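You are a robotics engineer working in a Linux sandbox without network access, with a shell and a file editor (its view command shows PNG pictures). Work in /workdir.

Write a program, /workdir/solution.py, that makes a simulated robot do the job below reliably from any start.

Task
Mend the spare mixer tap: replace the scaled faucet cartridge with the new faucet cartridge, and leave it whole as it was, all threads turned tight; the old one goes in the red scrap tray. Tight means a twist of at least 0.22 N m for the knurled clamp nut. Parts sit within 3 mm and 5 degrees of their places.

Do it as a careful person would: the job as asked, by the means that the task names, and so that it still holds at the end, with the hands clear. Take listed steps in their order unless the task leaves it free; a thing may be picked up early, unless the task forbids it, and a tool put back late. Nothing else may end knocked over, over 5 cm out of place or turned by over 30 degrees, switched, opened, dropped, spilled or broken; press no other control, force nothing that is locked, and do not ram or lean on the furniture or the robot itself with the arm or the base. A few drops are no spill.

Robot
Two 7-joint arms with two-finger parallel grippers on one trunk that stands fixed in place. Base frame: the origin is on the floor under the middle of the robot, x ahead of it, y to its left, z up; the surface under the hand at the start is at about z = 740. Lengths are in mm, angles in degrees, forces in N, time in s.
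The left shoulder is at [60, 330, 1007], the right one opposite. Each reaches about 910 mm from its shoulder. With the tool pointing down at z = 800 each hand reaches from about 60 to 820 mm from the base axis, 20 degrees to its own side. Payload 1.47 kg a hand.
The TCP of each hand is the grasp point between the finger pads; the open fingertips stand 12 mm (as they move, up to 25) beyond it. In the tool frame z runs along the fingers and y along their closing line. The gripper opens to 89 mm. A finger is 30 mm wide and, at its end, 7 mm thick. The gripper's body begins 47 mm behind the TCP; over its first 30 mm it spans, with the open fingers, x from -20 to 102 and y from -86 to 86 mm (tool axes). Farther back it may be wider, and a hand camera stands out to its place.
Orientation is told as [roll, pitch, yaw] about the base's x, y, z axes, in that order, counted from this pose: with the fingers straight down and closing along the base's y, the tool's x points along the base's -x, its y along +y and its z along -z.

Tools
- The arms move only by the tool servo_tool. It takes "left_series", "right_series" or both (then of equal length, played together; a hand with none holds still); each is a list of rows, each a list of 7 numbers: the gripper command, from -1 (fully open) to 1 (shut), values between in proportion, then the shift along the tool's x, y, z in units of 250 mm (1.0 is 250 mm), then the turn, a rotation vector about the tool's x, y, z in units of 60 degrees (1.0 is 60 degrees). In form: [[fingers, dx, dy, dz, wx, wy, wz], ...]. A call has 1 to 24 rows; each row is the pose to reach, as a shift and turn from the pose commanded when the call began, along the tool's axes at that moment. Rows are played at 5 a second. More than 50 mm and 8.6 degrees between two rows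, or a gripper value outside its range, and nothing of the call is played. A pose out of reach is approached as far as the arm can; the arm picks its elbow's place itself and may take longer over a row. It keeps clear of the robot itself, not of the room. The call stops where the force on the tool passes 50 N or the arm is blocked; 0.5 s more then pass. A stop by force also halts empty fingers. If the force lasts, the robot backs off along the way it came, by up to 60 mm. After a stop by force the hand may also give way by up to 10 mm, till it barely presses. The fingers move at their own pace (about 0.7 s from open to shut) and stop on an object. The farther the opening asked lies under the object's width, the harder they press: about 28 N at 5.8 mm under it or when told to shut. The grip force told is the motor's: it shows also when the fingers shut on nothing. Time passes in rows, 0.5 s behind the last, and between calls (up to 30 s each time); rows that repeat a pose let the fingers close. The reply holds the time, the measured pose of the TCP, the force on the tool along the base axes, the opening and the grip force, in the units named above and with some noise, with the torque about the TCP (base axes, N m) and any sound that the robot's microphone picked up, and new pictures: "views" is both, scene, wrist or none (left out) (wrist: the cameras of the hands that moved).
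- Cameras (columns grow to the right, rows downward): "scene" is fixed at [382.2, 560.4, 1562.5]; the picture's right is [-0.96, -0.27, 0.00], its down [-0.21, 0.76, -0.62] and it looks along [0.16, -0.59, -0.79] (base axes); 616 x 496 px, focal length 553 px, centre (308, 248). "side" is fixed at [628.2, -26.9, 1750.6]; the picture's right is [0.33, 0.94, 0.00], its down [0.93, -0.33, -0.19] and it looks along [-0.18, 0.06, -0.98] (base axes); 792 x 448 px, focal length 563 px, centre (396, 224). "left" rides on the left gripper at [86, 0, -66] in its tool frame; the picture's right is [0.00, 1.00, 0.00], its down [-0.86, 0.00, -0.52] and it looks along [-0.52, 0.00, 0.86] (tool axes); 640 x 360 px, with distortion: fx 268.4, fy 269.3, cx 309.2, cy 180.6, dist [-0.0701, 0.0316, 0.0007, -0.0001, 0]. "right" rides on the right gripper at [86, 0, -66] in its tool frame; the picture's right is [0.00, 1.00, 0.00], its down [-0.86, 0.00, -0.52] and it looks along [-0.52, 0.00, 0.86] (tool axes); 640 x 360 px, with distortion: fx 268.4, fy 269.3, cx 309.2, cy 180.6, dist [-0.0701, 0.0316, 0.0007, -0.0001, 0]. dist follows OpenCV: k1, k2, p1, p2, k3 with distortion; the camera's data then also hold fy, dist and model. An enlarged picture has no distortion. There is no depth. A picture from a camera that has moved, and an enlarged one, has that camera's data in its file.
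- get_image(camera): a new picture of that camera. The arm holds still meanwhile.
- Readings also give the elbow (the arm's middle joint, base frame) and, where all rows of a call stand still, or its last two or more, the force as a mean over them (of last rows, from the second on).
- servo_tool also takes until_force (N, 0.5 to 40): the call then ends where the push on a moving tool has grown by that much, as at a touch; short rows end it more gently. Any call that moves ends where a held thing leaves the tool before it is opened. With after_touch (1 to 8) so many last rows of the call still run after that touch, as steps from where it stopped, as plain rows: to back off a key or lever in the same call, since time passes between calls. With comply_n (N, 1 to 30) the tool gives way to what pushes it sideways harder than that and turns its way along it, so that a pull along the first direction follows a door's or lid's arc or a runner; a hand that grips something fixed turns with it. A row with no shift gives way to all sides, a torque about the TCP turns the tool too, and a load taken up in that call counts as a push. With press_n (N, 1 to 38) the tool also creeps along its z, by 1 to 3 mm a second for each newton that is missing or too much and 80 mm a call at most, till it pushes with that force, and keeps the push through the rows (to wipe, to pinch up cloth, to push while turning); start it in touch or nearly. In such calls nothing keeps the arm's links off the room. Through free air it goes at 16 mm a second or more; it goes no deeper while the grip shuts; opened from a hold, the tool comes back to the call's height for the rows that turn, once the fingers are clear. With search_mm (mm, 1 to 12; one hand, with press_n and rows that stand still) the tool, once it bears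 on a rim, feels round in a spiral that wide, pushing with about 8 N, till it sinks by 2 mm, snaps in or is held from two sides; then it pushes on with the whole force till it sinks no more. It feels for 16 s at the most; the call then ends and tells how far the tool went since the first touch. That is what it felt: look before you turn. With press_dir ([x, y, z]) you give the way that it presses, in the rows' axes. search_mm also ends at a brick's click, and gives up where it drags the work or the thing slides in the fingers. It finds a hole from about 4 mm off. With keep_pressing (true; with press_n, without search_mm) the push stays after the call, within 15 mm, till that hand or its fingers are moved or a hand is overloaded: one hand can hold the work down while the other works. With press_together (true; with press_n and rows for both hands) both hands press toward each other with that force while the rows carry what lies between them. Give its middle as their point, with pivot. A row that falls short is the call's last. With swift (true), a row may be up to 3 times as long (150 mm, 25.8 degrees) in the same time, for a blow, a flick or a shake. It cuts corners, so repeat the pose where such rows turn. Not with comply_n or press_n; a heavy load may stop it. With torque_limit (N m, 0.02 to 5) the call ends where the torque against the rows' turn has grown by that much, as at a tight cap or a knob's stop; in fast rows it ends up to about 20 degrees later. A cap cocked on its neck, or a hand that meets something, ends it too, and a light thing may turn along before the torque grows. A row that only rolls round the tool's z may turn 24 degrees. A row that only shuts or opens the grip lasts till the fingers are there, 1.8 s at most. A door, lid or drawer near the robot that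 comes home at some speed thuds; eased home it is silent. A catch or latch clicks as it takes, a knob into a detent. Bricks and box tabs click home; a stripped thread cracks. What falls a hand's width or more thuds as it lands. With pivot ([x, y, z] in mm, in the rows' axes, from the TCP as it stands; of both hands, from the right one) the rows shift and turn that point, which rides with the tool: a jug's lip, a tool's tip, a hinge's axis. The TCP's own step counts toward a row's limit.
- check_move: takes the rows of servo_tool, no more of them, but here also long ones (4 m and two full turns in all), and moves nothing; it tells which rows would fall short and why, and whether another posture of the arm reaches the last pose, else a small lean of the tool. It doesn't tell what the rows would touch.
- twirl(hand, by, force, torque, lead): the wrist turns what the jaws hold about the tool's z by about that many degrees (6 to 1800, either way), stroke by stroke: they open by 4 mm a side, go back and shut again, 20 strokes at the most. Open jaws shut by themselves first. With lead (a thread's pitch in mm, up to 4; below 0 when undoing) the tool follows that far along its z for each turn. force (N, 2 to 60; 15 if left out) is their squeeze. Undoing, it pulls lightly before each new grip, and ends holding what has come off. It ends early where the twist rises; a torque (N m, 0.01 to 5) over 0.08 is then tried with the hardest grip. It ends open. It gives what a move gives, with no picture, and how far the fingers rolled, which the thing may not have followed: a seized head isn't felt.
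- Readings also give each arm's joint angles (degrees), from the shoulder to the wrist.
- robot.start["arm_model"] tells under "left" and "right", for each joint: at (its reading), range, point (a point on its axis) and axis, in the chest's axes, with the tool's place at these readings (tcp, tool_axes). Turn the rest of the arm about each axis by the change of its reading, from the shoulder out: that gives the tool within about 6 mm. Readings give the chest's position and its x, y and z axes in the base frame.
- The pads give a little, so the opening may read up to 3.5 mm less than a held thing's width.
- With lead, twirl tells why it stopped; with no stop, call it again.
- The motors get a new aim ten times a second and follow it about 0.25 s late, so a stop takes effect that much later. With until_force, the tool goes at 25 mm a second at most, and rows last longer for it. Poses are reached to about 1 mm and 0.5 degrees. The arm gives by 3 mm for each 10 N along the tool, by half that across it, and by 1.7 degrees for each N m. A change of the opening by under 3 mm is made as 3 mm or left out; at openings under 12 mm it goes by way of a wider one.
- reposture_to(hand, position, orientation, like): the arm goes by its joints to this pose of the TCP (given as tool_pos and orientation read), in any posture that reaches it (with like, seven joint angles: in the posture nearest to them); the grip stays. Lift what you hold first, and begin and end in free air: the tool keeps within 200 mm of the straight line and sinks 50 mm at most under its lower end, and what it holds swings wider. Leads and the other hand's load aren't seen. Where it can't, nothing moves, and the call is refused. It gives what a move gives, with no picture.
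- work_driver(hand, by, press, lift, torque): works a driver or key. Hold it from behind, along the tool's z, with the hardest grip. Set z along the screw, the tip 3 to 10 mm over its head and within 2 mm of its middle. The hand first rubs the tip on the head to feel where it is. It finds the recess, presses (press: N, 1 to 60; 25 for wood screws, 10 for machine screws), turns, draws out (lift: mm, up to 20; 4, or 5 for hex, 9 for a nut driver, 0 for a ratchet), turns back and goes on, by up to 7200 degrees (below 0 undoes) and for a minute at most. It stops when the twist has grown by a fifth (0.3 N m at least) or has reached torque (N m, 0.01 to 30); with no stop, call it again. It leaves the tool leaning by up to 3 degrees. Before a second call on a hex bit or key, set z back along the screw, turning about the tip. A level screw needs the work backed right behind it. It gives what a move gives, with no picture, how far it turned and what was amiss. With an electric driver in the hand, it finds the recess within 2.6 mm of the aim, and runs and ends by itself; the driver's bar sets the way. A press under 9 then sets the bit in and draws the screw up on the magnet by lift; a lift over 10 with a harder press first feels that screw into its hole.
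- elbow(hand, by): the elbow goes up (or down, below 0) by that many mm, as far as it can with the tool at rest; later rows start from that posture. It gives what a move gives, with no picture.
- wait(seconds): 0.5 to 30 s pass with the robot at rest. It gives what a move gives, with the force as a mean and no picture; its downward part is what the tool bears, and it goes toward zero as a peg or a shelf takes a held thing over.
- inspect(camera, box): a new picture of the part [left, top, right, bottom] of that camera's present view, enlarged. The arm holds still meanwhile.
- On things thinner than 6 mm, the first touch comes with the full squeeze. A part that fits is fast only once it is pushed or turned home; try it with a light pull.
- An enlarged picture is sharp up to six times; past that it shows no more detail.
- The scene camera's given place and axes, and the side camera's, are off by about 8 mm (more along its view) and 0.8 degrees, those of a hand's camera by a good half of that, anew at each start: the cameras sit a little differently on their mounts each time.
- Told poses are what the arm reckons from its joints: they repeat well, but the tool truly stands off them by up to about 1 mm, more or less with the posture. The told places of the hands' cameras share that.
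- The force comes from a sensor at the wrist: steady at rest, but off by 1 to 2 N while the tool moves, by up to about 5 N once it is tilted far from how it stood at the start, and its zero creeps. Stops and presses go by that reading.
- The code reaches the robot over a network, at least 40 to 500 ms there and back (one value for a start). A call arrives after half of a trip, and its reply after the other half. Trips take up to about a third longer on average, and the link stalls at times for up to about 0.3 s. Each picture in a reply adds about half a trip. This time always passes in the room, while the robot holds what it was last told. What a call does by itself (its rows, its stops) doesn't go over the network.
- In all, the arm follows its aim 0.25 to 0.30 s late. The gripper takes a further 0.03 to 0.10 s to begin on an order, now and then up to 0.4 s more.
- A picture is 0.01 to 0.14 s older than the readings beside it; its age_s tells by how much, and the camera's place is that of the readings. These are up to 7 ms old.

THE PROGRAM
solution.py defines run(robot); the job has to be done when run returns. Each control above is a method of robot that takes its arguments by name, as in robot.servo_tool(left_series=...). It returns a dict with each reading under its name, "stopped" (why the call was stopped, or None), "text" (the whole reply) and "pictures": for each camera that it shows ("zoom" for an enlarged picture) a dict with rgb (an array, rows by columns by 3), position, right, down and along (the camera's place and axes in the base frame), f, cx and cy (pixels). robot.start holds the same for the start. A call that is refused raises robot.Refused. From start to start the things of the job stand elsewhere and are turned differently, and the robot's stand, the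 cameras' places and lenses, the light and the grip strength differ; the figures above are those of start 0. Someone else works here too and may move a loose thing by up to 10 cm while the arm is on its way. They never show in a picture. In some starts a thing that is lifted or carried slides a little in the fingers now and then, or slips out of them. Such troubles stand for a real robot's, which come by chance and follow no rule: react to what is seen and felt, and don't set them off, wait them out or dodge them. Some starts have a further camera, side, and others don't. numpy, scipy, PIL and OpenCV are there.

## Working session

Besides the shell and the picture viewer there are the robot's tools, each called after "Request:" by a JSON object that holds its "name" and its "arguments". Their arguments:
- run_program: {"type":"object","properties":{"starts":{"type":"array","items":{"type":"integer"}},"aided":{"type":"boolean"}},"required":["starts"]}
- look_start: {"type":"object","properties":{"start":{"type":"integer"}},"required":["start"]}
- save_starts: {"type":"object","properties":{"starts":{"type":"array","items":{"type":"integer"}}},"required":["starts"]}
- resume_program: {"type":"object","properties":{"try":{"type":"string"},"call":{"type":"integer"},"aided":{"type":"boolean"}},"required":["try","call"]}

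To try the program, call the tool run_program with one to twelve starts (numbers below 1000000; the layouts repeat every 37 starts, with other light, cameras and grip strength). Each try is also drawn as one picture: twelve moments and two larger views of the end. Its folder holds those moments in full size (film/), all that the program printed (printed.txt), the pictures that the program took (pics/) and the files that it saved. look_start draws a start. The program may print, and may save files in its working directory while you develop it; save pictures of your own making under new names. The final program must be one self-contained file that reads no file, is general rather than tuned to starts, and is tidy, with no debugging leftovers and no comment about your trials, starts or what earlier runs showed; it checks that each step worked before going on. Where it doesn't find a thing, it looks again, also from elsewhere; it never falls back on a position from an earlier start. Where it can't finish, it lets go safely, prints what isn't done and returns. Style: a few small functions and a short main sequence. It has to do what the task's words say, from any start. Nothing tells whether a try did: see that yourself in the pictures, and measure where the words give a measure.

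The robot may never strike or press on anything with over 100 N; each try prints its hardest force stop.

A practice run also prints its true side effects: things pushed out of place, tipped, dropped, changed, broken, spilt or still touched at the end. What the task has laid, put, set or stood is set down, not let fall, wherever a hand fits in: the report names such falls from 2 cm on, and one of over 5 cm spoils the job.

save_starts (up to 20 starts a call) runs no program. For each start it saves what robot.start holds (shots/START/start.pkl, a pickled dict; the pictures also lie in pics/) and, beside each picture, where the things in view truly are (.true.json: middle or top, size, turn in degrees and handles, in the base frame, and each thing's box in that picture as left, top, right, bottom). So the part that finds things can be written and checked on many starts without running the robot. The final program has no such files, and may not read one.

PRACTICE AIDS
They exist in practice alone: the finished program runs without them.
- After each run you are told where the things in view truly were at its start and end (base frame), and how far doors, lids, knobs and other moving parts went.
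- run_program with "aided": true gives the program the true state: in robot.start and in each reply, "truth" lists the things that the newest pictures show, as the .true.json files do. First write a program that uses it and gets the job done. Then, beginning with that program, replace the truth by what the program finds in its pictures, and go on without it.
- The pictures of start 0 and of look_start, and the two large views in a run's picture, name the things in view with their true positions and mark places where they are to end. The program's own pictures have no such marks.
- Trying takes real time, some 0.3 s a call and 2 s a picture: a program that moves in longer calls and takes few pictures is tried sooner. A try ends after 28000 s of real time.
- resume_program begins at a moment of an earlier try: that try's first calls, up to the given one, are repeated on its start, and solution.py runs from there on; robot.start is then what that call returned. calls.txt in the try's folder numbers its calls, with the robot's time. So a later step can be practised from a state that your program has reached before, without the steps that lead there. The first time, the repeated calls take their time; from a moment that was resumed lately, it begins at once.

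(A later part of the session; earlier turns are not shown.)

```bash
cd /workdir && sed -n 1,460p final.py
```

```text
"""Mend the spare mixer tap: strip it, scrap the old cartridge, fit the new one and build the tap up again.

Things are found by fitting their coloured outlines to the hand cameras' pictures. The last millimetres are felt.
Lengths are in mm, angles in degrees, forces in N.
"""
import itertools
from collections import namedtuple

import cv2
import numpy as np
from numpy.linalg import norm
from scipy.spatial.transform import Rotation

MAT = 748.0         # height of the work mat
CLEAR = 970.0       # at this height the hand and its load pass over the tap
REACH = 688.0       # from the shoulder, at that height
TIGHT = 0.40        # N m for the clamp nut, well over the 0.22 asked
STROKE = 300.0      # one turn of the wrist
PITCH = 1.5         # of the nut's thread
UP = np.array([0.0, 0.0, 1.0])


class Miss(Exception):
    """A try has failed, and another may work."""


class Stuck(Exception):
    """The job cannot go on."""


# ---------------------------------------------------------------------------------------------- geometry

def wrap(angle):
    return (angle + 180) % 360 - 180


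def turn(yaw, pitch=0.0, roll=0.0):
    return Rotation.from_euler('ZYX', [yaw, pitch, roll], degrees=True).as_matrix()


class Pose(namedtuple('Pose', 'at axes')):
    """A frame. A thing's z runs up its axis and its x along the spout, the handle or the key lug.
    A hand's z runs up its fingers and its x toward its camera."""

    @property
    def yaw(self):
        return np.degrees(np.arctan2(self.axes[1, 0], self.axes[0, 0]))

    def place(self, points):
        return np.asarray(points) @ self.axes.T + self.at

    def local(self, points):
        return (np.asarray(points) - self.at) @ self.axes

    def then(self, other):
        return Pose(self.place(other.at), self.axes @ other.axes)

    def seen_from(self, other):
        return Pose(other.local(self.at), other.axes.T @ self.axes)

    def moved(self, way, yaw=0.0):
        return Pose(self.at + way, turn(yaw) @ self.axes)


def level(xy, z, yaw):
    return Pose(np.array([xy[0], xy[1], z], float), turn(yaw))


def apart(a, b):
    return norm(np.subtract(a[:2], b[:2]))


def box(x, y, z):
    return np.array(list(itertools.product(x, y, z)), float)


def rings(*circles):
    """Points of circles round the z axis, each given as (radius, height)."""
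    angles = np.radians(np.arange(0, 360, 15))
    return np.array([(r * np.cos(a), r * np.sin(a), z) for r, z in circles for a in angles])


def slab(x, y, z, radius):
    """A box with rounded upright edges."""
    corners = box((x[0] + radius, x[1] - radius), (y[0] + radius, y[1] - radius), z)
    return (corners[:, None] + rings((radius, 0))[::2]).reshape(-1, 3)


def bar(*sections):
    """A bar along x through sections, each given as (x, half width, bottom, top)."""
    return np.vstack([box([x], (-w, w), (low, high)) for x, w, low, high in sections])


def cartridge(body, top):
    return [(body, rings((17.5, 0), (17.5, 36))), (top, rings((11.5, 36), (11.5, 50))), (top, box((-5, 5), (-5, 5), (50, 72)))]


def fingertip(gap):
    """How far the fingertips stand beyond the TCP."""
    return np.interp(gap, [0, 22, 35, 47, 55, 70, 89], [24.5, 25.2, 24.8, 23.3, 22.1, 18.7, 12])


def fingers(gap):
    """Points of both fingers in the hand's frame."""
    tip, across = -fingertip(gap), np.linspace(-16, 16, 4)
    layers = ((tip, 8), (tip + 12, 12), (tip + 25, 16), (25, 32), (50, 50))
    finger = np.vstack([box(across, np.linspace(gap / 2, gap / 2 + thick, 3), [z]) for z, thick in layers])
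    return [finger, finger * [1, -1, 1]]


GRIPPER_BODY = np.vstack([box(np.linspace(-20, 102, 9), np.linspace(-86, 86, 12), (47, 62)),
                          box(np.linspace(-40, 115, 11), np.linspace(-86, 86, 12), (77, 110, 145))])

# Each thing as convex pieces with their colours; later pieces cover earlier ones.
SHAPES = {
    'mat': [('mat', slab((-160, 160), (-390, 390), [0], 12))],
    'tap': [('wood', slab((-50, 99), (-94.5, 94.5), (0, 20), 8)), ('any', slab((-27, 27), (-77, 77), (20, 26), 22)),
            ('any', rings((29, 26), (29, 140), (19, 168))), ('any', box((0, 122), (-18, 18), (60, 115))),
            ('any', box((0, 88), (-14, 14), (155, 173)))],
    'tray': [('red', slab((-53, 53), (-53, 53), (4, 25), 12))],
    'lever': [('wall', rings((17.5, 0), (15, 19))), ('metal', bar((10, 10, 12, 22), (53, 8.5, 19, 26))),
              ('metal', bar((53, 8.5, 19, 26), (83, 10, 25, 31))), ('metal', rings((15, 20), (12, 26)) - [2, 0, 0])],
    'dome': [('wall', rings((27, 0), (27, 16))), ('metal', rings((27, 17), (24.5, 27), (15, 33))), ('hole', rings((11.5, 33)))],
    'nut': [('wall', rings((23.2, 0), (23.2, 14))), ('brass', rings((23.2, 14), (23.2, 16))), ('hole', rings((10.5, 15.5)))],
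    'old': cartridge('khaki', 'khaki'),
    'new': cartridge('blue', 'white'),
}
LUG = box((17, 21), (-2.5, 2.5), (24, 31.5))

# width: between the jaws. grip: the TCP over the part's foot. seat: its foot over the mat when on the tap.
# height: its top over its foot. tips: the opening at which the fingertips feel that top.
# proud: how far it stands over its seat until it is pressed or screwed home. turns: the ways the jaws can lie.
Part = namedtuple('Part', 'width grip seat height tips proud turns')
PARTS = {
    'lever': Part(35, 26.5, 142, 26, 0, 1, (0, 180)),
    'dome': Part(54, 24.5, 104, 33, 24, 1, range(0, 360, 15)),
    'nut': Part(47, 25, 107, 16, 34, 4.5, range(0, 360, 15)),
    'old': Part(10, 77.5, 84, 72, 0, 0, range(0, 360, 90)),
    'new': Part(10, 77.5, 84, 72, 0, 0, range(0, 360, 90)),
}
# The ways a thing can lie, as (pitch, roll); the first is the right way up.
RESTS = {'mat': [(0, 0)], 'tap': [(0, 0)], 'tray': [(0, 0)], 'lever': [(20, 0), (183, 0), (0, 90), (0, -90)],
         'dome': [(0, 0), (180, 0), (90, 0)], 'nut': [(0, 0), (180, 0), (90, 0)],
         'old': [(0, 0), (90, 0)], 'new': [(0, 0), (90, 0)]}


def points_of(name):
    return np.vstack([piece for _, piece in SHAPES[name]])


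def pieces_of(name, pose):
    return [(colour, pose.place(piece)) for colour, piece in SHAPES[name]]


def middle_of(name):
    points = points_of(name)
    return (points.min(0) + points.max(0)) / 2 * [1, 1, name in PARTS]


def resting(name, xy, floor, axes):
    """The pose of a thing that lies on a level floor with its middle over xy."""
    middle = axes @ middle_of(name)
    lowest = (points_of(name) @ axes[2]).min() * (name in PARTS)
    return Pose(np.array([xy[0] - middle[0], xy[1] - middle[1], floor - lowest]), axes)


# ------------------------------------------------------------------------------------------------ vision

# Each colour as a band of log(red / blue), counted from the mat's value. Shadows leave this ratio as it is.
BANDS = {'mat': (-0.15, 0.15), 'metal': (0.2, 0.68), 'wood': (0.45, 1.35), 'brass': (1.15, 9), 'blue': (-9, -0.25),
         'white': (0.12, 0.6), 'khaki': (0.25, 1.3), 'hole': (-9, 0.22), 'wall': (0.15, 1.2)}
# The least score at which a thing counts as found.
FOUND = {'mat': 0.4, 'tap': 0.62, 'tray': 0.5, 'lever': 0.52, 'dome': 0.48, 'nut': 0.4, 'old': 0.65, 'new': 0.4}


class View:
    """A picture as maps that tell, from -1 to 1, how well each pixel has each colour."""

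    def __init__(self, picture, shift=0.0, tint=(0.0, 0.0)):
        lens = np.array([[picture['f'], 0, picture['cx']], [0, picture['fy'], picture['cy']], [0, 0, 1]])
        self.rgb = cv2.undistort(picture['rgb'], lens, np.array(picture['dist']))
        self.origin, self.focal = np.array(picture['position']) + shift, picture['f']
        self.matrix = lens @ np.array([picture['right'], picture['down'], picture['along']])
        logs = np.log(cv2.GaussianBlur(self.rgb.astype(np.float32), (0, 0), 0.8) + 6)
        self.warmth = logs[..., 0] - logs[..., 2] - tint[0]
        self.redness = logs[..., 0] - logs[..., 1] - tint[1]
        red = np.clip((self.redness - 0.8) / 0.1, -1, 1)
        self.maps = {colour: np.clip(np.minimum(self.warmth - low, high - self.warmth) / 0.08, -1, -red)
                     for colour, (low, high) in BANDS.items()}
        self.maps.update(red=red, any=red * np.nan, wall=np.clip(self.maps['wall'], 0, 0.5), mat=np.maximum(self.maps['mat'], red))
        self.seen = np.ones_like(red)

    def project(self, points):
        rays = (np.asarray(points) - self.origin) @ self.matrix.T
        return rays[..., :2] / np.maximum(rays[..., 2:], 5)

    def scale(self, point):
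        """Pixels for each mm at a point."""
        return self.focal / norm(point - self.origin)

    def mask(self, points, margin=0, corner=(0, 0), shape=None):
        mask = np.zeros(shape or self.seen.shape, np.uint8)
        outline = cv2.convexHull(np.round((self.project(points) - corner) * 16).astype(np.int32))
        cv2.fillConvexPoly(mask, outline, 1, shift=4)
        if margin:
            cv2.polylines(mask, [outline], True, 1, 2 * margin, shift=4)
        return mask > 0

    def hide(self, points):
        self.seen[self.mask(points, 2)] = 0

    def match(self, pieces, rim=3.0):
        """How well coloured pieces, and a rim of other colour round them, agree with the picture: from -1 to 1."""
        points = np.vstack([piece for _, piece in pieces])
        pixels, margin = self.project(points), max(2, round(rim * self.scale(points.mean(0))))
        low = np.maximum(pixels.min(0) - margin, 0).astype(int)
        high = np.minimum(pixels.max(0) + margin + 2, self.seen.shape[::-1]).astype(int)
        if (high - low).min() < 4:
            return -1.0
        window = np.s_[low[1]:high[1], low[0]:high[0]]
        agreement = np.full(self.seen[window].shape, np.nan, np.float32)
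        for sign, grown in ((-1, margin), (1, 0)):
            for colour, piece in pieces:
                np.copyto(agreement, sign * self.maps[colour][window], where=self.mask(piece, grown, low, agreement.shape))
        in_picture = min(1, 2 * np.prod(high - low) / np.prod(np.ptp(pixels, axis=0) + 2 * margin))
        return float(np.nansum(agreement * self.seen[window]) / max(1, np.isfinite(agreement).sum()) * in_picture)


def climb(score, steps, start=(0, 0, 0)):
    """Pattern search for the highest score. Gives the place and the score."""
    best, top = np.array(start, float), score(start)
    ways = [sign * way for way in np.diag(steps) if way.any() for sign in (1, -1)]
    for size in 0.5 ** np.arange(6):
        gained = True
        while gained:
            gained = False
            for way in ways:
                value = score(best + size * way)
                if value > top:
                    best, top, gained = best + size * way, value, True
    return best, top


def best_of(fits):
    return max(fits, key=lambda fit: fit[1], default=(None, -1))


def is_round(name, axes):
    return name in ('nut', 'dome', 'new') and abs(axes[2, 2]) > 0.9


def refine(view, name, pose, step=2.0):
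    """Slide and turn a pose till it fits the picture best. Gives the pose and its score."""
    arm = pose.axes @ middle_of(name)

    def tried(change):
        return pose.moved([change[0], change[1], 0] + arm - turn(change[2]) @ arm, change[2])
    steps = [step, step, 0 if is_round(name, pose.axes) else min(8, 4 * step)]
    change, score = climb(lambda change: view.match(pieces_of(name, tried(change))), steps)
    return tried(change), score


def search(view, name, floor):
    """Try a thing, however it can lie, wherever the picture shows its colour. Gives the best pose and its score."""
    step = {'mat': 80, 'tap': 30, 'tray': 25}.get(name, 12)
    colour = next(colour for colour, _ in SHAPES[name] if colour != 'wall')
    shown, height, places = view.maps[colour] * view.seen > 0, middle_of(name)[2], []
    for xy in box(np.arange(300, 850, step), np.arange(-600, 500, step), [0])[:, :2]:
        if floor(xy):
            middle = np.array([*xy, floor(xy) + height])
            (u, v), r = view.project(middle).astype(int), int(1.4 * step * view.scale(middle)) + 1
            if shown[max(v - r, 0):max(v + r, 0), max(u - r, 0):max(u + r, 0)].sum() > r * r / 2:
                places.append(xy)
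    fits = []
    for rest in RESTS[name]:
        yaws = [0] if is_round(name, turn(0, *rest)) else range(0, 360, 20)
        rough = []
        for axes in [turn(yaw, *rest) for yaw in yaws]:
            poses = [resting(name, xy, floor(xy), axes) for xy in places]
            rough += sorted(((view.match(pieces_of(name, pose), step / 3), pose) for pose in poses), key=lambda fit: -fit[0])[:2]
        fits += [refine(view, name, pose, step / 3) for _, pose in sorted(rough, key=lambda fit: -fit[0])[:8]]
    return best_of(fits)


def mat_tint(view):
    """The colour of the mat, which is the coolest large surface on the table."""
    pixels = view.project(box(range(330, 820, 10), range(-600, 450, 10), [MAT])).astype(int)
    u, v = pixels[((pixels > 0) & (pixels < view.seen.shape[::-1])).all(1)].T
    mat = abs(view.warmth[v, u] - np.percentile(view.warmth[v, u], 20)) < 0.1
    return np.median(view.warmth[v, u][mat]), np.median(view.redness[v, u][mat])


def camera_shift(view, pose):
    """How far a hand's camera sits from its told place, from where the wide open fingertips show."""
    light = view.rgb.max(2).astype(np.float32)
    black, bright = np.percentile(light[-len(light) // 5:], 15), np.percentile(light, 60)
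    view.maps['dark'] = np.clip(1 - 2.5 * (light - black) / (bright - black), -1, 1)
    tips = [[('any', box((-19, 19), (side * 41, side * 56), (2, 10))), ('dark', box((-15, 15), (side * 44.45, side * 51.45), (-12, 2)))]
            for side in (1, -1)]

    def score(shift):
        return sum(view.match([(colour, pose.place(piece - shift)) for colour, piece in tip], 2.5) for tip in tips)
    starts = sorted(box(*[range(-15, 16, 5)] * 3), key=score)[-8:]
    return best_of(climb(score, [2, 2, 2], start) for start in starts)[0]


# ------------------------------------------------------------------------------------------------ motion

class Hand:
    """An arm with its gripper and its camera. load names the part that it holds, and grasp is its pose on that part."""

    def __init__(self, robot, side):
        self.robot, self.side, self.sign = robot, side, 1 if side == 'left' else -1
        self.shoulder = np.array([60.0, 330.0 * self.sign])
        self.load = self.grasp = self.other = None
        self.opening, self.heard, self.cramped = 89, '', False
        self.read(robot.start)
        plain = View(robot.start['pictures'][side])
        self.tint, self.camera = mat_tint(plain), camera_shift(plain, self.pose)

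    def read(self, reply):
        roll, pitch, yaw = reply[self.side + '_orientation']
        self.pose = Pose(np.array(reply[self.side + '_tool_pos'], float), turn(yaw + 180, -pitch, -roll))
        self.force, self.twist = np.array(reply[self.side + '_force']), reply[self.side + '_moment'][2]
        self.gap, self.joints = reply[self.side + '_finger_gap'], reply[self.side + '_joint angles']
        self.heard += ''.join(line for line in reply.get('text', '').splitlines() if 'heard' in line)

    def view(self, reply=None):
        """A picture from the hand's camera, less what the fingers and their load cover."""
        reply = reply or self.robot.get_image(camera=self.side)
        self.read(reply)
        view = View(reply['pictures'][self.side], self.pose.axes @ self.camera, self.tint)
        for points in fingers(self.gap):
            view.hide(self.pose.place(points))
        if self.load:
            view.hide(self.pose.place(self.grasp.local(points_of(self.load))))
        return view

    def bearing(self, at):
        return np.degrees(np.arctan2(at[1] - self.shoulder[1], at[0] - self.shoulder[0]))

    def wrist(self, pose):
        return wrap(pose.yaw - self.bearing(pose.at))

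    def reaches(self, pose):
        centre = pose.place(247 * UP)
        return abs(self.wrist(pose)) < 170 and np.hypot(apart(centre, self.shoulder) - 76, centre[2] - 1007) < 646

    def over(self, at, yaw=None):
        """The highest pose of use over a place. Unless a yaw is asked, the camera is on the shoulder's side."""
        height = 760 + np.sqrt(max(646 ** 2 - (apart(at, self.shoulder) - 76) ** 2, 0))
        return level(at, min(height, CLEAR), self.bearing(at) - 150 * self.sign if yaw is None else yaw)

    def play(self, rows, **options):
        """Run rows of shifts and turns in the hand's frame. Gives why the call stopped, if it did."""
        rows = np.array(rows, float) / [250, -250, -250, 60, -60, -60]
        series = [[1 - self.opening / 44.5, *row] for row in rows.tolist()]
        reply = self.robot.servo_tool(**{self.side + '_series': series}, **options)
        self.read(reply)
        stopped = reply['stopped'] or ''
        if self.load and (self.gap < PARTS[self.load].width - 5 or 'left the tool' in stopped):
            self.load = None
            raise Miss('the fingers are empty')
        return stopped

    def jaws(self, opening):
        if opening != self.opening:
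            self.opening = opening
            self.play([[0] * 6])

    def shut(self, name):
        """Shut on a part, and give way to it if it pushes from the side."""
        self.jaws(0)
        if abs(self.gap - PARTS[name].width) > 4.5:
            self.let_go(name)
            raise Miss('the grip is not right')
        self.load = name
        for _ in range(3):
            push = self.force @ self.pose.axes[:, 1]
            if abs(push) > 1.5:
                self.play([[0, 0.17 * push, 0, 0, 0, 0]] * 2)

    def let_go(self, name):
        self.load = None
        self.jaws(PARTS[name].width + 26)

    def press(self, force, rows=10, **options):
        return self.play([[0] * 6] * rows, press_n=force, **options)

    def stroke(self, by, rise=0.0, pace=23.5, **options):
        """Roll about the hand's own axis, anticlockwise from above."""
        count = max(1, int(np.ceil(abs(by) / pace)))
        return self.play(np.outer(np.arange(1, count + 1) / count, [0, 0, rise, 0, 0, by]), **options)

    def feel(self, at, force=4):
        """Creep to a place, unless something is in the way. Tells whether it was."""
        way = self.pose.local(at)
        count = int(np.clip(np.ceil(norm(way) / 4), 1, 24))
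        return bool(self.play(np.outer(np.arange(1, count + 1) / count, [*way, 0, 0, 0]), until_force=force))

    def move(self, target, within=1.2):
        """Go straight to a pose. The wrist turns the way that keeps it in its range."""
        for _ in range(4):
            here = self.pose
            start, end = (Rotation.from_matrix(pose.axes).as_euler('ZYX', degrees=True) for pose in (here, target))
            swing = end - start
            swing[0] = self.wrist(target) - self.wrist(here) + self.bearing(target.at) - self.bearing(here.at)
            if norm(target.at - here.at) < within and norm(swing) < 0.7 * within:
                return
            count = int(1.5 * max(norm(target.at - here.at) / 48, abs(swing).sum() / 8.2)) + 1
            steps = np.linspace(0, 1, min(count, 23) + 1)[1:]
            rows = [[*here.local(target.at) * s, *Rotation.from_matrix(here.axes.T @ turn(*start + swing * s)).as_rotvec(degrees=True)]
                    for s in (3 * steps ** 2 - 2 * steps ** 3) * min(1, 23 / count)]
            if self.play(rows + rows[-1:]):
                raise Miss('the hand met something')
        if norm(target.at - self.pose.at) > within + 3:
            self.cramped = True
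            raise Miss('the arm fell short')

    def rise(self):
        top = self.over(self.pose.at, self.pose.yaw)
        if self.pose.at[2] < top.at[2]:
            self.move(top, 6)

    def unfold(self, toward):
        """Bring the arm, high over the bench, into the posture with the upper arm leaning forward."""
        self.cramped = False
        bearing = -self.sign * np.clip(-self.sign * self.bearing(toward), -10, 45)
        at = self.shoulder + 560 * turn(bearing)[:2, 0]
        try:
            self.read(self.robot.reposture_to(hand=self.side, position=[*at.tolist(), 1050.0],
                                              orientation=[0.0, 0.0, float(bearing + 30 * self.sign)],
                                              like=[float(-self.sign * bearing), 20, 0, 80, 0, 80, -150]))
        except self.robot.Refused:
            pass

    def park(self):
        home = level((300, 420 * self.sign), 1020, 180 + 45 * self.sign)
        if apart(self.pose.at, home.at) > 30:
            self.rise()
            self.move(home, 15)

    def travel(self, target, within=1.2):
        """Go to a pose: up, across and down, with the other hand out of the way."""
        self.other.park()
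        top = self.over(target.at, target.yaw)
        swing = self.wrist(top) - self.wrist(self.pose)
        if apart(self.pose.at, top.at) > 10 or abs(swing) > 20 or self.cramped:
            self.rise()
            if self.cramped or (self.joints[1] < 0 and apart(top.at, self.shoulder) > 500):
                self.unfold(top.at)
            swing = self.wrist(top) - self.wrist(self.pose)
            if abs(swing) > 45:
                self.stroke(swing)
            self.move(top, 6)
        self.move(target, within)


# --------------------------------------------------------------------------------------------- the bench
```

```bash
cd /workdir && sed -n 460,920p final.py
```

```text
class Bench:
    """The two hands, and what is known of the things before them."""

    def __init__(self, robot):
        self.hands = right, left = Hand(robot, 'right'), Hand(robot, 'left')
        right.other, left.other = left, right
        self.worker, self.eye = None, right                 # the hand that works at the tap, and the one that looks
        self.poses = {}                                     # of the things that stand loose
        self.on_tap = {'lever', 'dome', 'nut', 'old'}
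        self.seated = {}                                    # for each seat, the height felt before the tap was stripped

    def covers(self, name, at):
        outline, local = SHAPES[name][0][1][:, :2], self.poses[name].local([at[0], at[1], MAT])[:2]
        return bool((local > outline.min(0)).all() and (local < outline.max(0)).all())

    def floor(self, name, at):
        """The height at which a thing would lie at a place, or None where it is not sought."""
        if name != 'mat' and not self.covers('mat', at):
            return None
        under = [rise for other, rise in (('tap', 20), ('tray', 4)) if name in PARTS and self.covers(other, at)]
        return MAT + sum(under)

    def screen(self, view, name):
        """Blank out of a view what could be taken for a part: the table and the other things."""
        view.seen *= view.mask(self.poses['mat'].place(points_of('mat')))
        for other, pose in self.poses.items():
            for colour, piece in pieces_of(other, pose):
                if other != name and colour not in ('mat', 'red') and (colour != 'wood' or name == 'old'):
                    view.hide(piece)

    def spot(self, views, name):
        """Find a thing in some views: where it was, or else anywhere. Tells whether it shows."""
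        for view in views:
            if name in PARTS:
                self.screen(view, name)
        pose, score = best_of(refine(view, name, self.poses[name]) for view in views if name in self.poses)
        if score < FOUND[name] + 0.15 or pose.axes[2, 2] < 0.8:
            pose, score = best_of([(pose, score)] + [search(view, name, lambda at: self.floor(name, at)) for view in views])
        if score > FOUND[name]:
            self.poses[name] = pose
        return score > FOUND[name]

    def look(self, name, at):
        """Look for a thing from over a place, or from as near to it as a hand gets."""
        if name == 'tap' and self.worker:
            self.eye = self.worker
        elif apart(at, self.eye.shoulder) > max(REACH + 10, apart(at, self.eye.other.shoulder)):
            self.eye = self.eye.other
        hand = self.eye
        way = np.subtract(at[:2], hand.shoulder)
        hand.travel(hand.over(hand.shoulder + way * min(1, REACH / norm(way))), 6)
        return self.spot([hand.view()], name)

    def locate(self, name):
        """Find a thing and see it from above. If it is not at its last place, look from all over the bench."""
        last = self.poses[name].at if name in self.poses else self.eye.pose.at
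        places = sorted(box((460, 640), range(-400, 401, 200), [0]), key=lambda at: apart(at, last))
        for at in [last] + places:
            if self.look(name, at) and (apart(self.poses[name].at, at) < 30 or self.look(name, self.poses[name].at)):
                self.on_tap.discard(name)
                return self.poses[name]
        if name in PARTS:
            self.poses.pop(name, None)
            self.on_tap.add(name)
        raise Miss(f'cannot see the {name}')

    def verify(self, hand, name, within):
        """Look at a part from close by. It has to be about where it was."""
        view, last = hand.view(), self.poses[name]
        self.screen(view, name)
        pose, score = refine(view, name, last)
        if score < 0.25 or apart(pose.at, last.at) > within:
            raise Miss('it is not where it was')
        self.poses[name] = pose
        return pose

    def room(self, points, but=None, floor=MAT):
        """The least distance from points to the things on the bench, and to the leaflet that leans behind it."""
        least = (self.poses['mat'].at[0] + 160 + 0.55 * (points[:, 2] - 740) - points[:, 0]).min()
        for name, pose in self.poses.items():
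            frame = level(pose.at, 0, pose.yaw)
            local = frame.local(points)
            for _, piece in pieces_of(name, pose):
                low, high = frame.local(piece).min(0), frame.local(piece).max(0)
                if name != but and high[2] > floor + 1:
                    outside = np.maximum((low - local) * [1, 1, 0], local - high).clip(0)
                    least = min(least, norm(outside, axis=1).min())
        return least

    def elbow_room(self, hand, name, pose):
        """The room that a hand has at a pose with its fingers open round a part; none if it cannot get there."""
        points = pose.place(np.vstack([GRIPPER_BODY, *fingers(PARTS[name].width + 26)]))
        return self.room(points, name, self.floor(name, pose.at) or MAT) if hand.reaches(pose) else 0

    def free_spot(self, hand, users):
        """A pose on the mat for a hand's load: clear of all else, in reach of its users, and near the tap.
        The little ground that both hands reach is kept for passing things between them."""
        name, choices = hand.load, []
        for x, y, _ in box(range(-110, 111, 20), range(-320, 321, 20), [0]):
            at = self.poses['mat'].place([x, y, 0])
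            if all(420 < apart(at, user.shoulder) < REACH - 10 for user in users) and apart(at, hand.pose.at) > 90:
                pose = resting(name, at, MAT, turn(hand.over(at).yaw - hand.grasp.yaw, *RESTS[name][0]))
                room = min(self.room(np.vstack([pose.place(points_of(name)), pose.at + rings((50, 5), (25, 5))])),
                           self.elbow_room(hand, name, pose.then(hand.grasp)), 120 - abs(x), 35)
                shared = apart(at, hand.other.shoulder) < REACH + 40
                choices += [(pose, room - 0.03 * apart(at, self.poses['tap'].at) - 15 * shared)] * bool(room > 5)
        if not choices:
            raise Stuck('there is no free place on the mat')
        return best_of(choices)[0]

    def seat(self, name):
        """A part's pose on the tap. A cartridge's key lug points away from the spout."""
        return self.poses['tap'].then(level((0, 0), PARTS[name].seat, 180 * (name in ('old', 'new'))))


# ------------------------------------------------------------------------------------- handling the parts

def grip(hand, name, grasp, quarter=0):
    """Shut on a part. A first grip and a quarter turn to a second one bring its axis onto the hand's."""
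    hand.shut(name)
    if quarter:
        hand.let_go(name)
        hand.stroke(quarter)
        hand.shut(name)
    hand.grasp = grasp.moved(0, quarter)


def find_lug(bench, hand):
    """Turn the hand over the new cartridge till its key lug shows, and take the cartridge's yaw from that."""
    for by in (0, 100, 200, 300):
        pose = bench.poses['new']
        high = hand.over(pose.at)
        eye = level(pose.at, min(pose.at[2] + 160, high.at[2]), high.yaw + by * hand.sign)
        if bench.elbow_room(hand, 'new', eye) < 10:
            eye = hand.over(pose.at, eye.yaw)
        hand.travel(eye, 6)
        view = hand.view()
        pose = refine(view, 'new', pose)[0]
        turned = [pose._replace(axes=turn(eye.yaw + off)) for off in range(-60, 61)]
        pose, score = best_of((pose, view.match([('white', pose.place(LUG))], 2)) for pose in turned)
        if score > 0.42:
            bench.poses['new'] = pose
            return
    raise Miss('cannot see the key lug')


def pick_up(bench, hand, name):
    """Take a loose part, looking at it again on the way down."""
    part, bench.eye = PARTS[name], hand
    if bench.poses[name].axes[2, 2] < 0.8:
        raise Stuck('it does not lie the right way up')
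    if name == 'new':
        find_lug(bench, hand)

    def room(by):
        return bench.elbow_room(hand, name, bench.poses[name].then(level((0, 0), part.grip, by)))

    def swing(by):
        return hand.wrist(bench.poses[name].moved(0, by)) - hand.wrist(hand.pose)
    by = max(part.turns, key=lambda by: min(room(by), 20) - 0.02 * abs(swing(by)))
    if room(by) < 4:
        raise Miss('there is no room for the hand')
    quarters = [q for q in (90, -90) if name != 'lever' and abs(swing(by + q) - swing(by)) < 100
                and min(room(by + q / 2), room(by + q)) > 8]
    grasp = level((0, 0), part.grip, by)
    hand.opening = part.width + 26
    hand.travel(bench.poses[name].then(grasp).moved(45 * UP), 3)
    target = bench.verify(hand, name, 15).then(grasp)
    hand.move(target.moved(45 * UP), 2)
    if hand.feel(target.at, 5) and hand.pose.at[2] > target.at[2] + 3:
        raise Miss('the fingers met something')
    hand.move(bench.verify(hand, name, 6).then(grasp))
    grip(hand, name, grasp, *quarters[:1])
    del bench.poses[name]


def put_down(bench, hand, pose):
    """Set a hand's load down by feel."""
    name, target, bench.eye = hand.load, pose.then(hand.grasp), hand
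    hand.travel(target.moved(min(70, hand.over(target.at).at[2] - target.at[2]) * UP), 3)
    if not hand.feel(target.at - 10 * UP) or hand.pose.at[2] > target.at[2] + 24:
        raise Miss('the place is not as it looked')
    hand.let_go(name)
    bench.poses[name] = pose
    bench.locate(name)


def hover(bench):
    """Bring the worker over the tap. Where the fingers felt its axis is kept, unless the picture shows it moved."""
    felt = bench.poses['tap'].at
    if apart(bench.locate('tap').at, felt) < 7:
        bench.poses['tap'] = bench.poses['tap']._replace(at=felt)


def feel_top(bench, name):
    """Touch a part on the tap with the fingertips. Gives how far it stands over its seat."""
    hand, part = bench.worker, PARTS[name]
    hover(bench)
    seat = bench.seat(name)
    top = seat.place((part.height + fingertip(part.tips)) * UP)
    along_spout = [hand.over(top, seat.yaw + by) for by in (0, 180)]
    hand.jaws(part.tips)
    hand.travel(min(along_spout, key=lambda pose: abs(hand.wrist(pose) + 120 * hand.sign)))
    if not hand.feel(top + (bench.seated.get(part.seat, -3) - 3) * UP):
        bench.on_tap.discard(name)
        raise Miss('it is not on the tap')
    return hand.pose.at[2] - top[2]


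def regrip(bench, wrist):
    """Let the nut go, turn the wrist to an angle and take the nut again."""
    hand = bench.worker
    height = hand.pose.at[2]
    hand.let_go('nut')
    hand.stroke(wrist - hand.wrist(hand.pose))
    hand.move(level(bench.poses['tap'].at, height, hand.pose.yaw))
    hand.shut('nut')


def unscrew(bench, risen):
    """Undo the nut stroke by stroke, till it follows a light pull."""
    hand, lead = bench.worker, PITCH * STROKE / 360
    for _ in range(9):
        if risen > PARTS['nut'].proud:
            height = hand.pose.at[2]
            hand.play([[0, 0, 3, 0, 0, 0]] * 3)
            if hand.pose.at[2] > height + 1.5 and hand.force[2] > -2.5:
                return
            hand.play([[0, 0, -3, 0, 0, 0]])
        regrip(bench, -STROKE / 2)
        hand.stroke(STROKE, lead)
        risen += lead
    hand.let_go('nut')
    raise Miss('it does not come undone')


def take_off(bench, name):
    """Take the topmost part off the tap."""
    hand, part = bench.worker, PARTS[name]
    height = feel_top(bench, name)
    seated = bench.seated.setdefault(part.seat, height)
    hand.play([[0, 0, 4, 0, 0, 0]])
    hand.let_go(name)
    seat = bench.seat(name).moved(height * UP)
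    if hand.feel(seat.place(part.grip * UP), 5) and hand.pose.at[2] > seat.at[2] + part.grip + 3:
        raise Miss('the fingers met something')
    quarter = 0 if name == 'lever' else -90 * np.sign(hand.wrist(hand.pose))
    grip(hand, name, level((0, 0), part.grip, hand.pose.yaw - seat.yaw), quarter)
    if quarter:
        bench.poses['tap'].at[:2] = hand.pose.at[:2]
    if name == 'nut':
        unscrew(bench, height - seated)
    start = hand.pose.at
    if hand.feel(start + min(40, CLEAR - start[2]) * UP, 25) or hand.force[2] < -5:
        hand.feel(start, 25)
        hand.let_go(name)
        raise Miss('it does not come off')
    bench.on_tap.discard(name)


def set_on(bench, name, attempt):
    """Lower the worker's load onto its seat. Where it meets a rim, feel for the way in. Then let go."""
    hand, part = bench.worker, PARTS[name]
    hover(bench)
    seat = bench.seat(name)
    if name in ('nut', 'dome'):
        seat = level(seat.at, seat.at[2], hand.pose.yaw - hand.grasp.yaw)
    nudge = (0, 0, 3, -3)[attempt % 4]
    target = seat.then(hand.grasp).then(level((nudge, 0), 0, nudge))
    hand.travel(hand.over(target.at, target.yaw))
    hand.heard = ''
    hand.feel(target.at - 5 * UP)
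    for _ in range(3):
        height = hand.pose.at[2]
        if height < target.at[2] + part.proud + 3:
            break
        if 'held from two sides' not in hand.press(8, 3, search_mm=6):
            raise Miss('it does not go on')
        if hand.pose.at[2] > height - 2:
            break
    hand.let_go(name)
    bench.on_tap.add(name)


def tighten(hand):
    """Turn on by small steps while the twist on the resting wrist grows. Tells whether it is enough."""
    for step in range(16):
        hand.play([[0, 0, 0, 0, 0, -2.5]] * 4)
        if hand.twist > TIGHT or (step > 2 and hand.twist < 0.08) or hand.wrist(hand.pose) < -165:
            break
    return hand.twist > 0.75 * TIGHT


def screw_on(bench, height):
    """Run the nut down stroke by stroke, slowly on the last half turn, and tighten it."""
    hand, turned = bench.worker, 0
    hand.play([[0, 0, 4, 0, 0, 0]])
    hand.let_go('nut')
    hand.feel(bench.seat('nut').place((height + PARTS['nut'].grip) * UP), 5)
    thread = 360 * PARTS['nut'].proud / PITCH
    for _ in range(16):
        if not hand.load or hand.wrist(hand.pose) < 10 - STROKE / 2:
            regrip(bench, STROKE / 2)
        start = hand.wrist(hand.pose)
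        by = start + STROKE / 2
        if not turned:
            stopped = hand.stroke(-by, press_n=4)
        elif turned + by < thread - 120:
            stopped = hand.stroke(-by, -PITCH * by / 360, torque_limit=0.5)
        else:
            stopped = hand.stroke(-min(by, 150), -PITCH * min(by, 150) / 360, 6.5, torque_limit=0.15)
        if stopped and tighten(hand):
            return hand.let_go('nut')
        turned += start - hand.wrist(hand.pose)
    hand.let_go('nut')
    raise Miss('it does not get tight')


def press_home(hand):
    """Push a part down with the fingertips till it is heard to snap in."""
    for force in (26, 34):
        hand.press(force)
        hand.play([[0, 0, 0.3 * force, 0, 0, 0]] * 2)
        if 'snap' in hand.heard:
            return
    raise Miss('it does not snap in')


def lay_aside(bench, name, users):
    """See that a part lies on the mat, if it is on the tap or in a hand."""
    if name in bench.on_tap:
        take_off(bench, name)
    for hand in bench.hands:
        if hand.load == name:
            put_down(bench, hand, bench.free_spot(hand, {hand, *users}))


def fetch(bench, hand, name):
    """Get a loose part into a hand; by way of the other hand where it lies out of reach."""
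    if apart(bench.locate(name).at, hand.shoulder) > REACH + 10 and bench.eye is not hand:
        pick_up(bench, hand.other, name)
        lay_aside(bench, name, [hand])
    if bench.eye is not hand:
        bench.eye = hand
        bench.locate(name)
    pick_up(bench, hand, name)


# ------------------------------------------------------------------------------------------------- steps

def survey(bench, name, attempt):
    """Find a thing in the first pictures, or look round for it."""
    if attempt or not bench.spot([hand.view(hand.robot.start) for hand in bench.hands], name):
        bench.locate(name)


def choose_worker(bench, name, attempt):
    """The right hand works at the tap, unless that is at the end of its reach."""
    bench.eye = min(bench.hands, key=lambda hand: max(apart(bench.poses['tap'].at, hand.shoulder), REACH - 25))
    bench.locate('tap')
    bench.worker = bench.eye


def remove(bench, name, attempt):
    lay_aside(bench, name, [])
    if name not in bench.poses:
        bench.locate(name)


def scrap(bench, name, attempt):
    hand = min(bench.hands, key=lambda hand: apart(bench.poses['tray'].at, hand.shoulder))
    if apart(bench.poses['tray'].at, bench.worker.shoulder) < REACH:
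        hand = bench.worker
    if name in bench.on_tap:
        take_off(bench, name)
    if hand.load != name:
        lay_aside(bench, name, [hand])
        fetch(bench, hand, name)
    tray = bench.locate('tray')
    put_down(bench, hand, resting(name, tray.at, MAT + 4, turn(hand.over(tray.at).yaw - hand.grasp.yaw)))
    if not bench.covers('tray', bench.poses[name].at):
        raise Miss('it is not in the tray')


def fit(bench, name, attempt):
    hand, part = bench.worker, PARTS[name]
    seated = bench.seated[part.seat]
    lay_aside(bench, name, [hand])
    fetch(bench, hand, name)
    set_on(bench, name, attempt)
    height = feel_top(bench, name)
    if name != 'new' and height < seated + part.proud + 4:
        screw_on(bench, height) if name == 'nut' else press_home(hand)
        height = feel_top(bench, name)
    if abs(height - seated) > 2.2:
        raise Miss('it is not down on its seat')


def persist(bench, step, name):
    for attempt in range(6):
        try:
            return step(bench, name, attempt)
        except Miss as miss:
            print(f'{step.__name__} {name}: {miss}')
    raise Stuck('six tries have failed')


def withdraw(bench):
    """Set down whatever is held, and take the hands away."""
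    for hand in sorted(bench.hands, key=lambda hand: not hand.load):
        try:
            if hand.load:
                put_down(bench, hand, bench.free_spot(hand, [hand]))
            hand.park()
        except (Miss, Stuck, hand.robot.Refused) as trouble:
            print(f'the {hand.side} hand could not withdraw: {trouble}')


def run(robot):
    bench = Bench(robot)
    steps = [(survey, 'mat'), (survey, 'tap'), (survey, 'tray'), (survey, 'new'), (choose_worker, 'tap'),
             (remove, 'lever'), (remove, 'dome'), (remove, 'nut'), (scrap, 'old'),
             (fit, 'new'), (fit, 'nut'), (fit, 'dome'), (fit, 'lever')]
    try:
        while steps:
            persist(bench, *steps[0])
            steps.pop(0)
        print('The tap is mended.')
    except (Stuck, robot.Refused) as trouble:
        print(f'Stopped: {trouble}. Not done:', ', '.join(f'{step.__name__} {name}' for step, name in steps))
    withdraw(bench)
```

```bash
cd /workdir && cat dev/wrap.py; ls runs; cat runs/009_*start0*/trace.txt | head -50
```

```text
# ======================================================================= development logging (not in the final file)
import json as _json, inspect as _inspect, traceback as _tb
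from PIL import Image as _Image
_SHORT = {'spare faucet lever': 'lever', 'faucet dome': 'dome', 'knurled clamp nut': 'nut', 'scaled faucet cartridge': 'old',
          'new faucet cartridge': 'new', 'spare mixer tap': 'tap', 'scrap': 'tray'}
_TRUE, _PICS, _NOW = {}, [], [0.0]
_F = [None]
def _log(*a):
    print(f'[{_NOW[0]:.1f}]', *a, file=_F[0], flush=True)
def _r(v, n=1): return ' '.join(f'{x:.{n}f}' for x in np.ravel(v))
def _where():
    names = [f.function for f in _inspect.stack(0)[2:] if not f.function.startswith(('_', '<'))]
    return '/'.join(reversed([n for n in names if n not in ('play', 'persist', 'run', 'call')][:4]))
class _Robot:
    def __init__(s, robot):
        s.robot, s.start, s.Refused, s.n = robot, robot.start, robot.Refused, 0
        s.note(robot.start)
    def note(s, r):
        new = ''
        for t in r.get('truth') or []:
            n = _SHORT.get(t['name'])
            if n:
                v = (t.get('centre') or t['top'], t['yaw'], t.get('tilt', 0))
                if n not in _TRUE or np.abs(np.subtract(v[0], _TRUE[n][0])).max() > .4 or abs(v[1] - _TRUE[n][1]) > 1 or abs(v[2] - _TRUE[n][2]) > 1:
                    new += f' {n}:{_r(v[0])} y{v[1]:.0f} t{v[2]:.0f}'; _TRUE[n] = v
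        return new
    def __getattr__(s, name):
        def call(**kw):
            where = _where(); s.n += 1
            try: r = getattr(s.robot, name)(**kw)
            except s.Refused as e:
                _log(where, name, 'REFUSED', e); raise
            if 'time' not in r:
                _log(where, name, r.get('text')); return r
            _NOW[0] = r['time']; new = s.note(r)
            sides = [k for k in ('left', 'right') if k + '_series' in kw or kw.get('hand') == k or kw.get('camera') == k]
            ex = [l[:130] for l in r['text'].split('\n') if l and not l.startswith(('left_', 'right_', 'chest', 'time')) and 'joints allow' not in l]
            opts = ' '.join(f'{k}={v}' for k, v in kw.items() if not k.endswith('_series') and k not in ('camera', 'hand', 'position', 'orientation', 'like'))
            for k in sides:
                g = lambda q: r[k + '_' + q]
                _log(f'#{s.n}', where, k[0], len(kw.get(k + '_series', [])), opts, f'P {_r(g("tool_pos"))} O {_r(g("orientation"))} F {_r(g("force"))} M {_r(g("moment"), 2)} gap {g("finger_gap")} gf {g("gripper_force")} J {_r(g("joint angles"), 0)} |', new, *(ex if name != 'get_image' else []))
            if name == 'get_image':
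                k = kw['camera']; p = r['pictures'][k]; f = f'p{len(_PICS):03d}.png'; _Image.fromarray(p['rgb']).save(f)
                _PICS.append(dict(name=f, tag=where, side=k, pos=list(r[k + '_tool_pos']), ori=list(r[k + '_orientation']), gap=r[k + '_finger_gap'], truth=dict(_TRUE), time=r['time'],
                                  data={q: (v.tolist() if isinstance(v, np.ndarray) else v) for q, v in p.items() if q != 'rgb'}))
                _json.dump(_PICS, open('log.json', 'w'))
            return r
        return call
def _trace(f, show):
    def _g(*a, **k):
        out = f(*a, **k); _log('  >', f.__name__, show(a, out)); return out
    _g.__name__ = f.__name__
    return _g
def _pose(p): return 'None' if p is None else f'{_r(p.at)} yaw {p.yaw:.1f} up {_r(p.axes[2], 2)}'
refine_ = refine
Bench.spot = _trace(Bench.spot, lambda a, o: f'{a[2]} {o} p{len(_PICS) - 1} ' + (f'{_pose(a[0].poses[a[2]])} s{max(v.match(pieces_of(a[2], a[0].poses[a[2]])) for v in a[1]):.2f}' if a[2] in a[0].poses else ''))
Bench.verify = _trace(Bench.verify, lambda a, o: f'{a[2]} p{len(_PICS) - 1} {_pose(o)}')
feel_top = _trace(feel_top, lambda a, o: f'{a[1]} {o:.1f} seated {a[0].seated} axis {_pose(a[0].poses["tap"])}')
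find_lug = _trace(find_lug, lambda a, o: _pose(a[0].poses['new']))
_run, _print = run, print
def print(*a, **k):
    _print(*a, **k)
    if 'file' not in k and _F[0]: _log('PRINT', *a)
def run(robot):
    _F[0] = open('trace.txt', 'w')
    try: _run(_Robot(robot))
    except Exception:
        _log(_tb.format_exc()); _print(_tb.format_exc()[-600:])
    _print('time', _NOW[0])
002_start0
003_start0
004_start0
005_start0
006_start0
007_start13
007_start3
007_start5
007_start6
008_start1
008_start10
008_start11
008_start12
008_start14
008_start18
008_start2
008_start4
008_start6
008_start7
008_start8
008_start9
009_start0
009_start1
009_start13
009_start18
009_start6
009_start7
[0.0]   > spot mat True p-1 495.8 -12.5 748.0 yaw 0.0 up 0.00 0.00 1.00 s0.68
[0.0]   > spot tap True p-1 558.2 -24.2 748.0 yaw -179.8 up 0.00 0.00 1.00 s0.92
[0.0]   > spot tray True p-1 566.1 275.0 748.0 yaw 2.0 up 0.00 0.00 1.00 s0.82
[0.0]   > spot new True p-1 449.5 -239.6 748.0 yaw 0.0 up 0.00 0.00 1.00 s0.73
[8.1] #1 look/travel/park/move l 11  P 299.8 419.9 1019.6 O 0.1 0.0 45.2 F 0.0 0.0 0.1 M 0.01 0.00 0.00 gap 88.9 gf 0.1 J 20 -52 -27 144 -22 86 -131 | 
[9.8] #2 locate/look/travel/unfold r 0  P 537.6 -37.3 1049.5 O 0.2 0.1 1.5 F -0.1 0.2 -0.1 M -0.04 -0.02 0.00 gap 88.9 gf 0.1 J 29 16 3 82 -1 81 -150 | 
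[11.3] #3 locate/look/travel/move r 4  P 557.6 -24.3 970.7 O -0.4 0.0 1.5 F 0.1 0.0 0.2 M 0.00 0.02 0.00 gap 88.9 gf 0.0 J 29 22 3 87 -2 71 -149 | 
[11.3] choose_worker/locate/look/view get_image taken
[11.3] Traceback (most recent call last):
  File "solution.py", line 959, in run
    try: _run(_Robot(robot))
         ~~~~^^^^^^^^^^^^^^^
  File "solution.py", line 886, in run
    persist(bench, *steps[0])
    ~~~~~~~^^^^^^^^^^^^^^^^^^
  File "solution.py", line 862, in persist
    return step(bench, name, attempt)
  File "solution.py", line 820, in choose_worker
    bench.locate('tap')
    ~~~~~~~~~~~~^^^^^^^
  File "solution.py", line 519, in locate
    if self.look(name, at) and (apart(self.poses[name].at, at) < 30 or self.look(name, self.poses[name].at)):
       ~~~~~~~~~^^^^^^^^^^
  File "solution.py", line 512, in look
    return self.spot([hand.view()], name)
                      ~~~~~~~~~^^
  File "solution.py", line 331, in view
    self.read(reply)
    ~~~~~~~~~^^^^^^^
  File "solution.py", line 322, in read
    roll, pitch, yaw = reply[self.side + '_orientation']
                       ~~~~~^^^^^^^^^^^^^^^^^^^^^^^^^^^^
KeyError: 'right_orientation'
```

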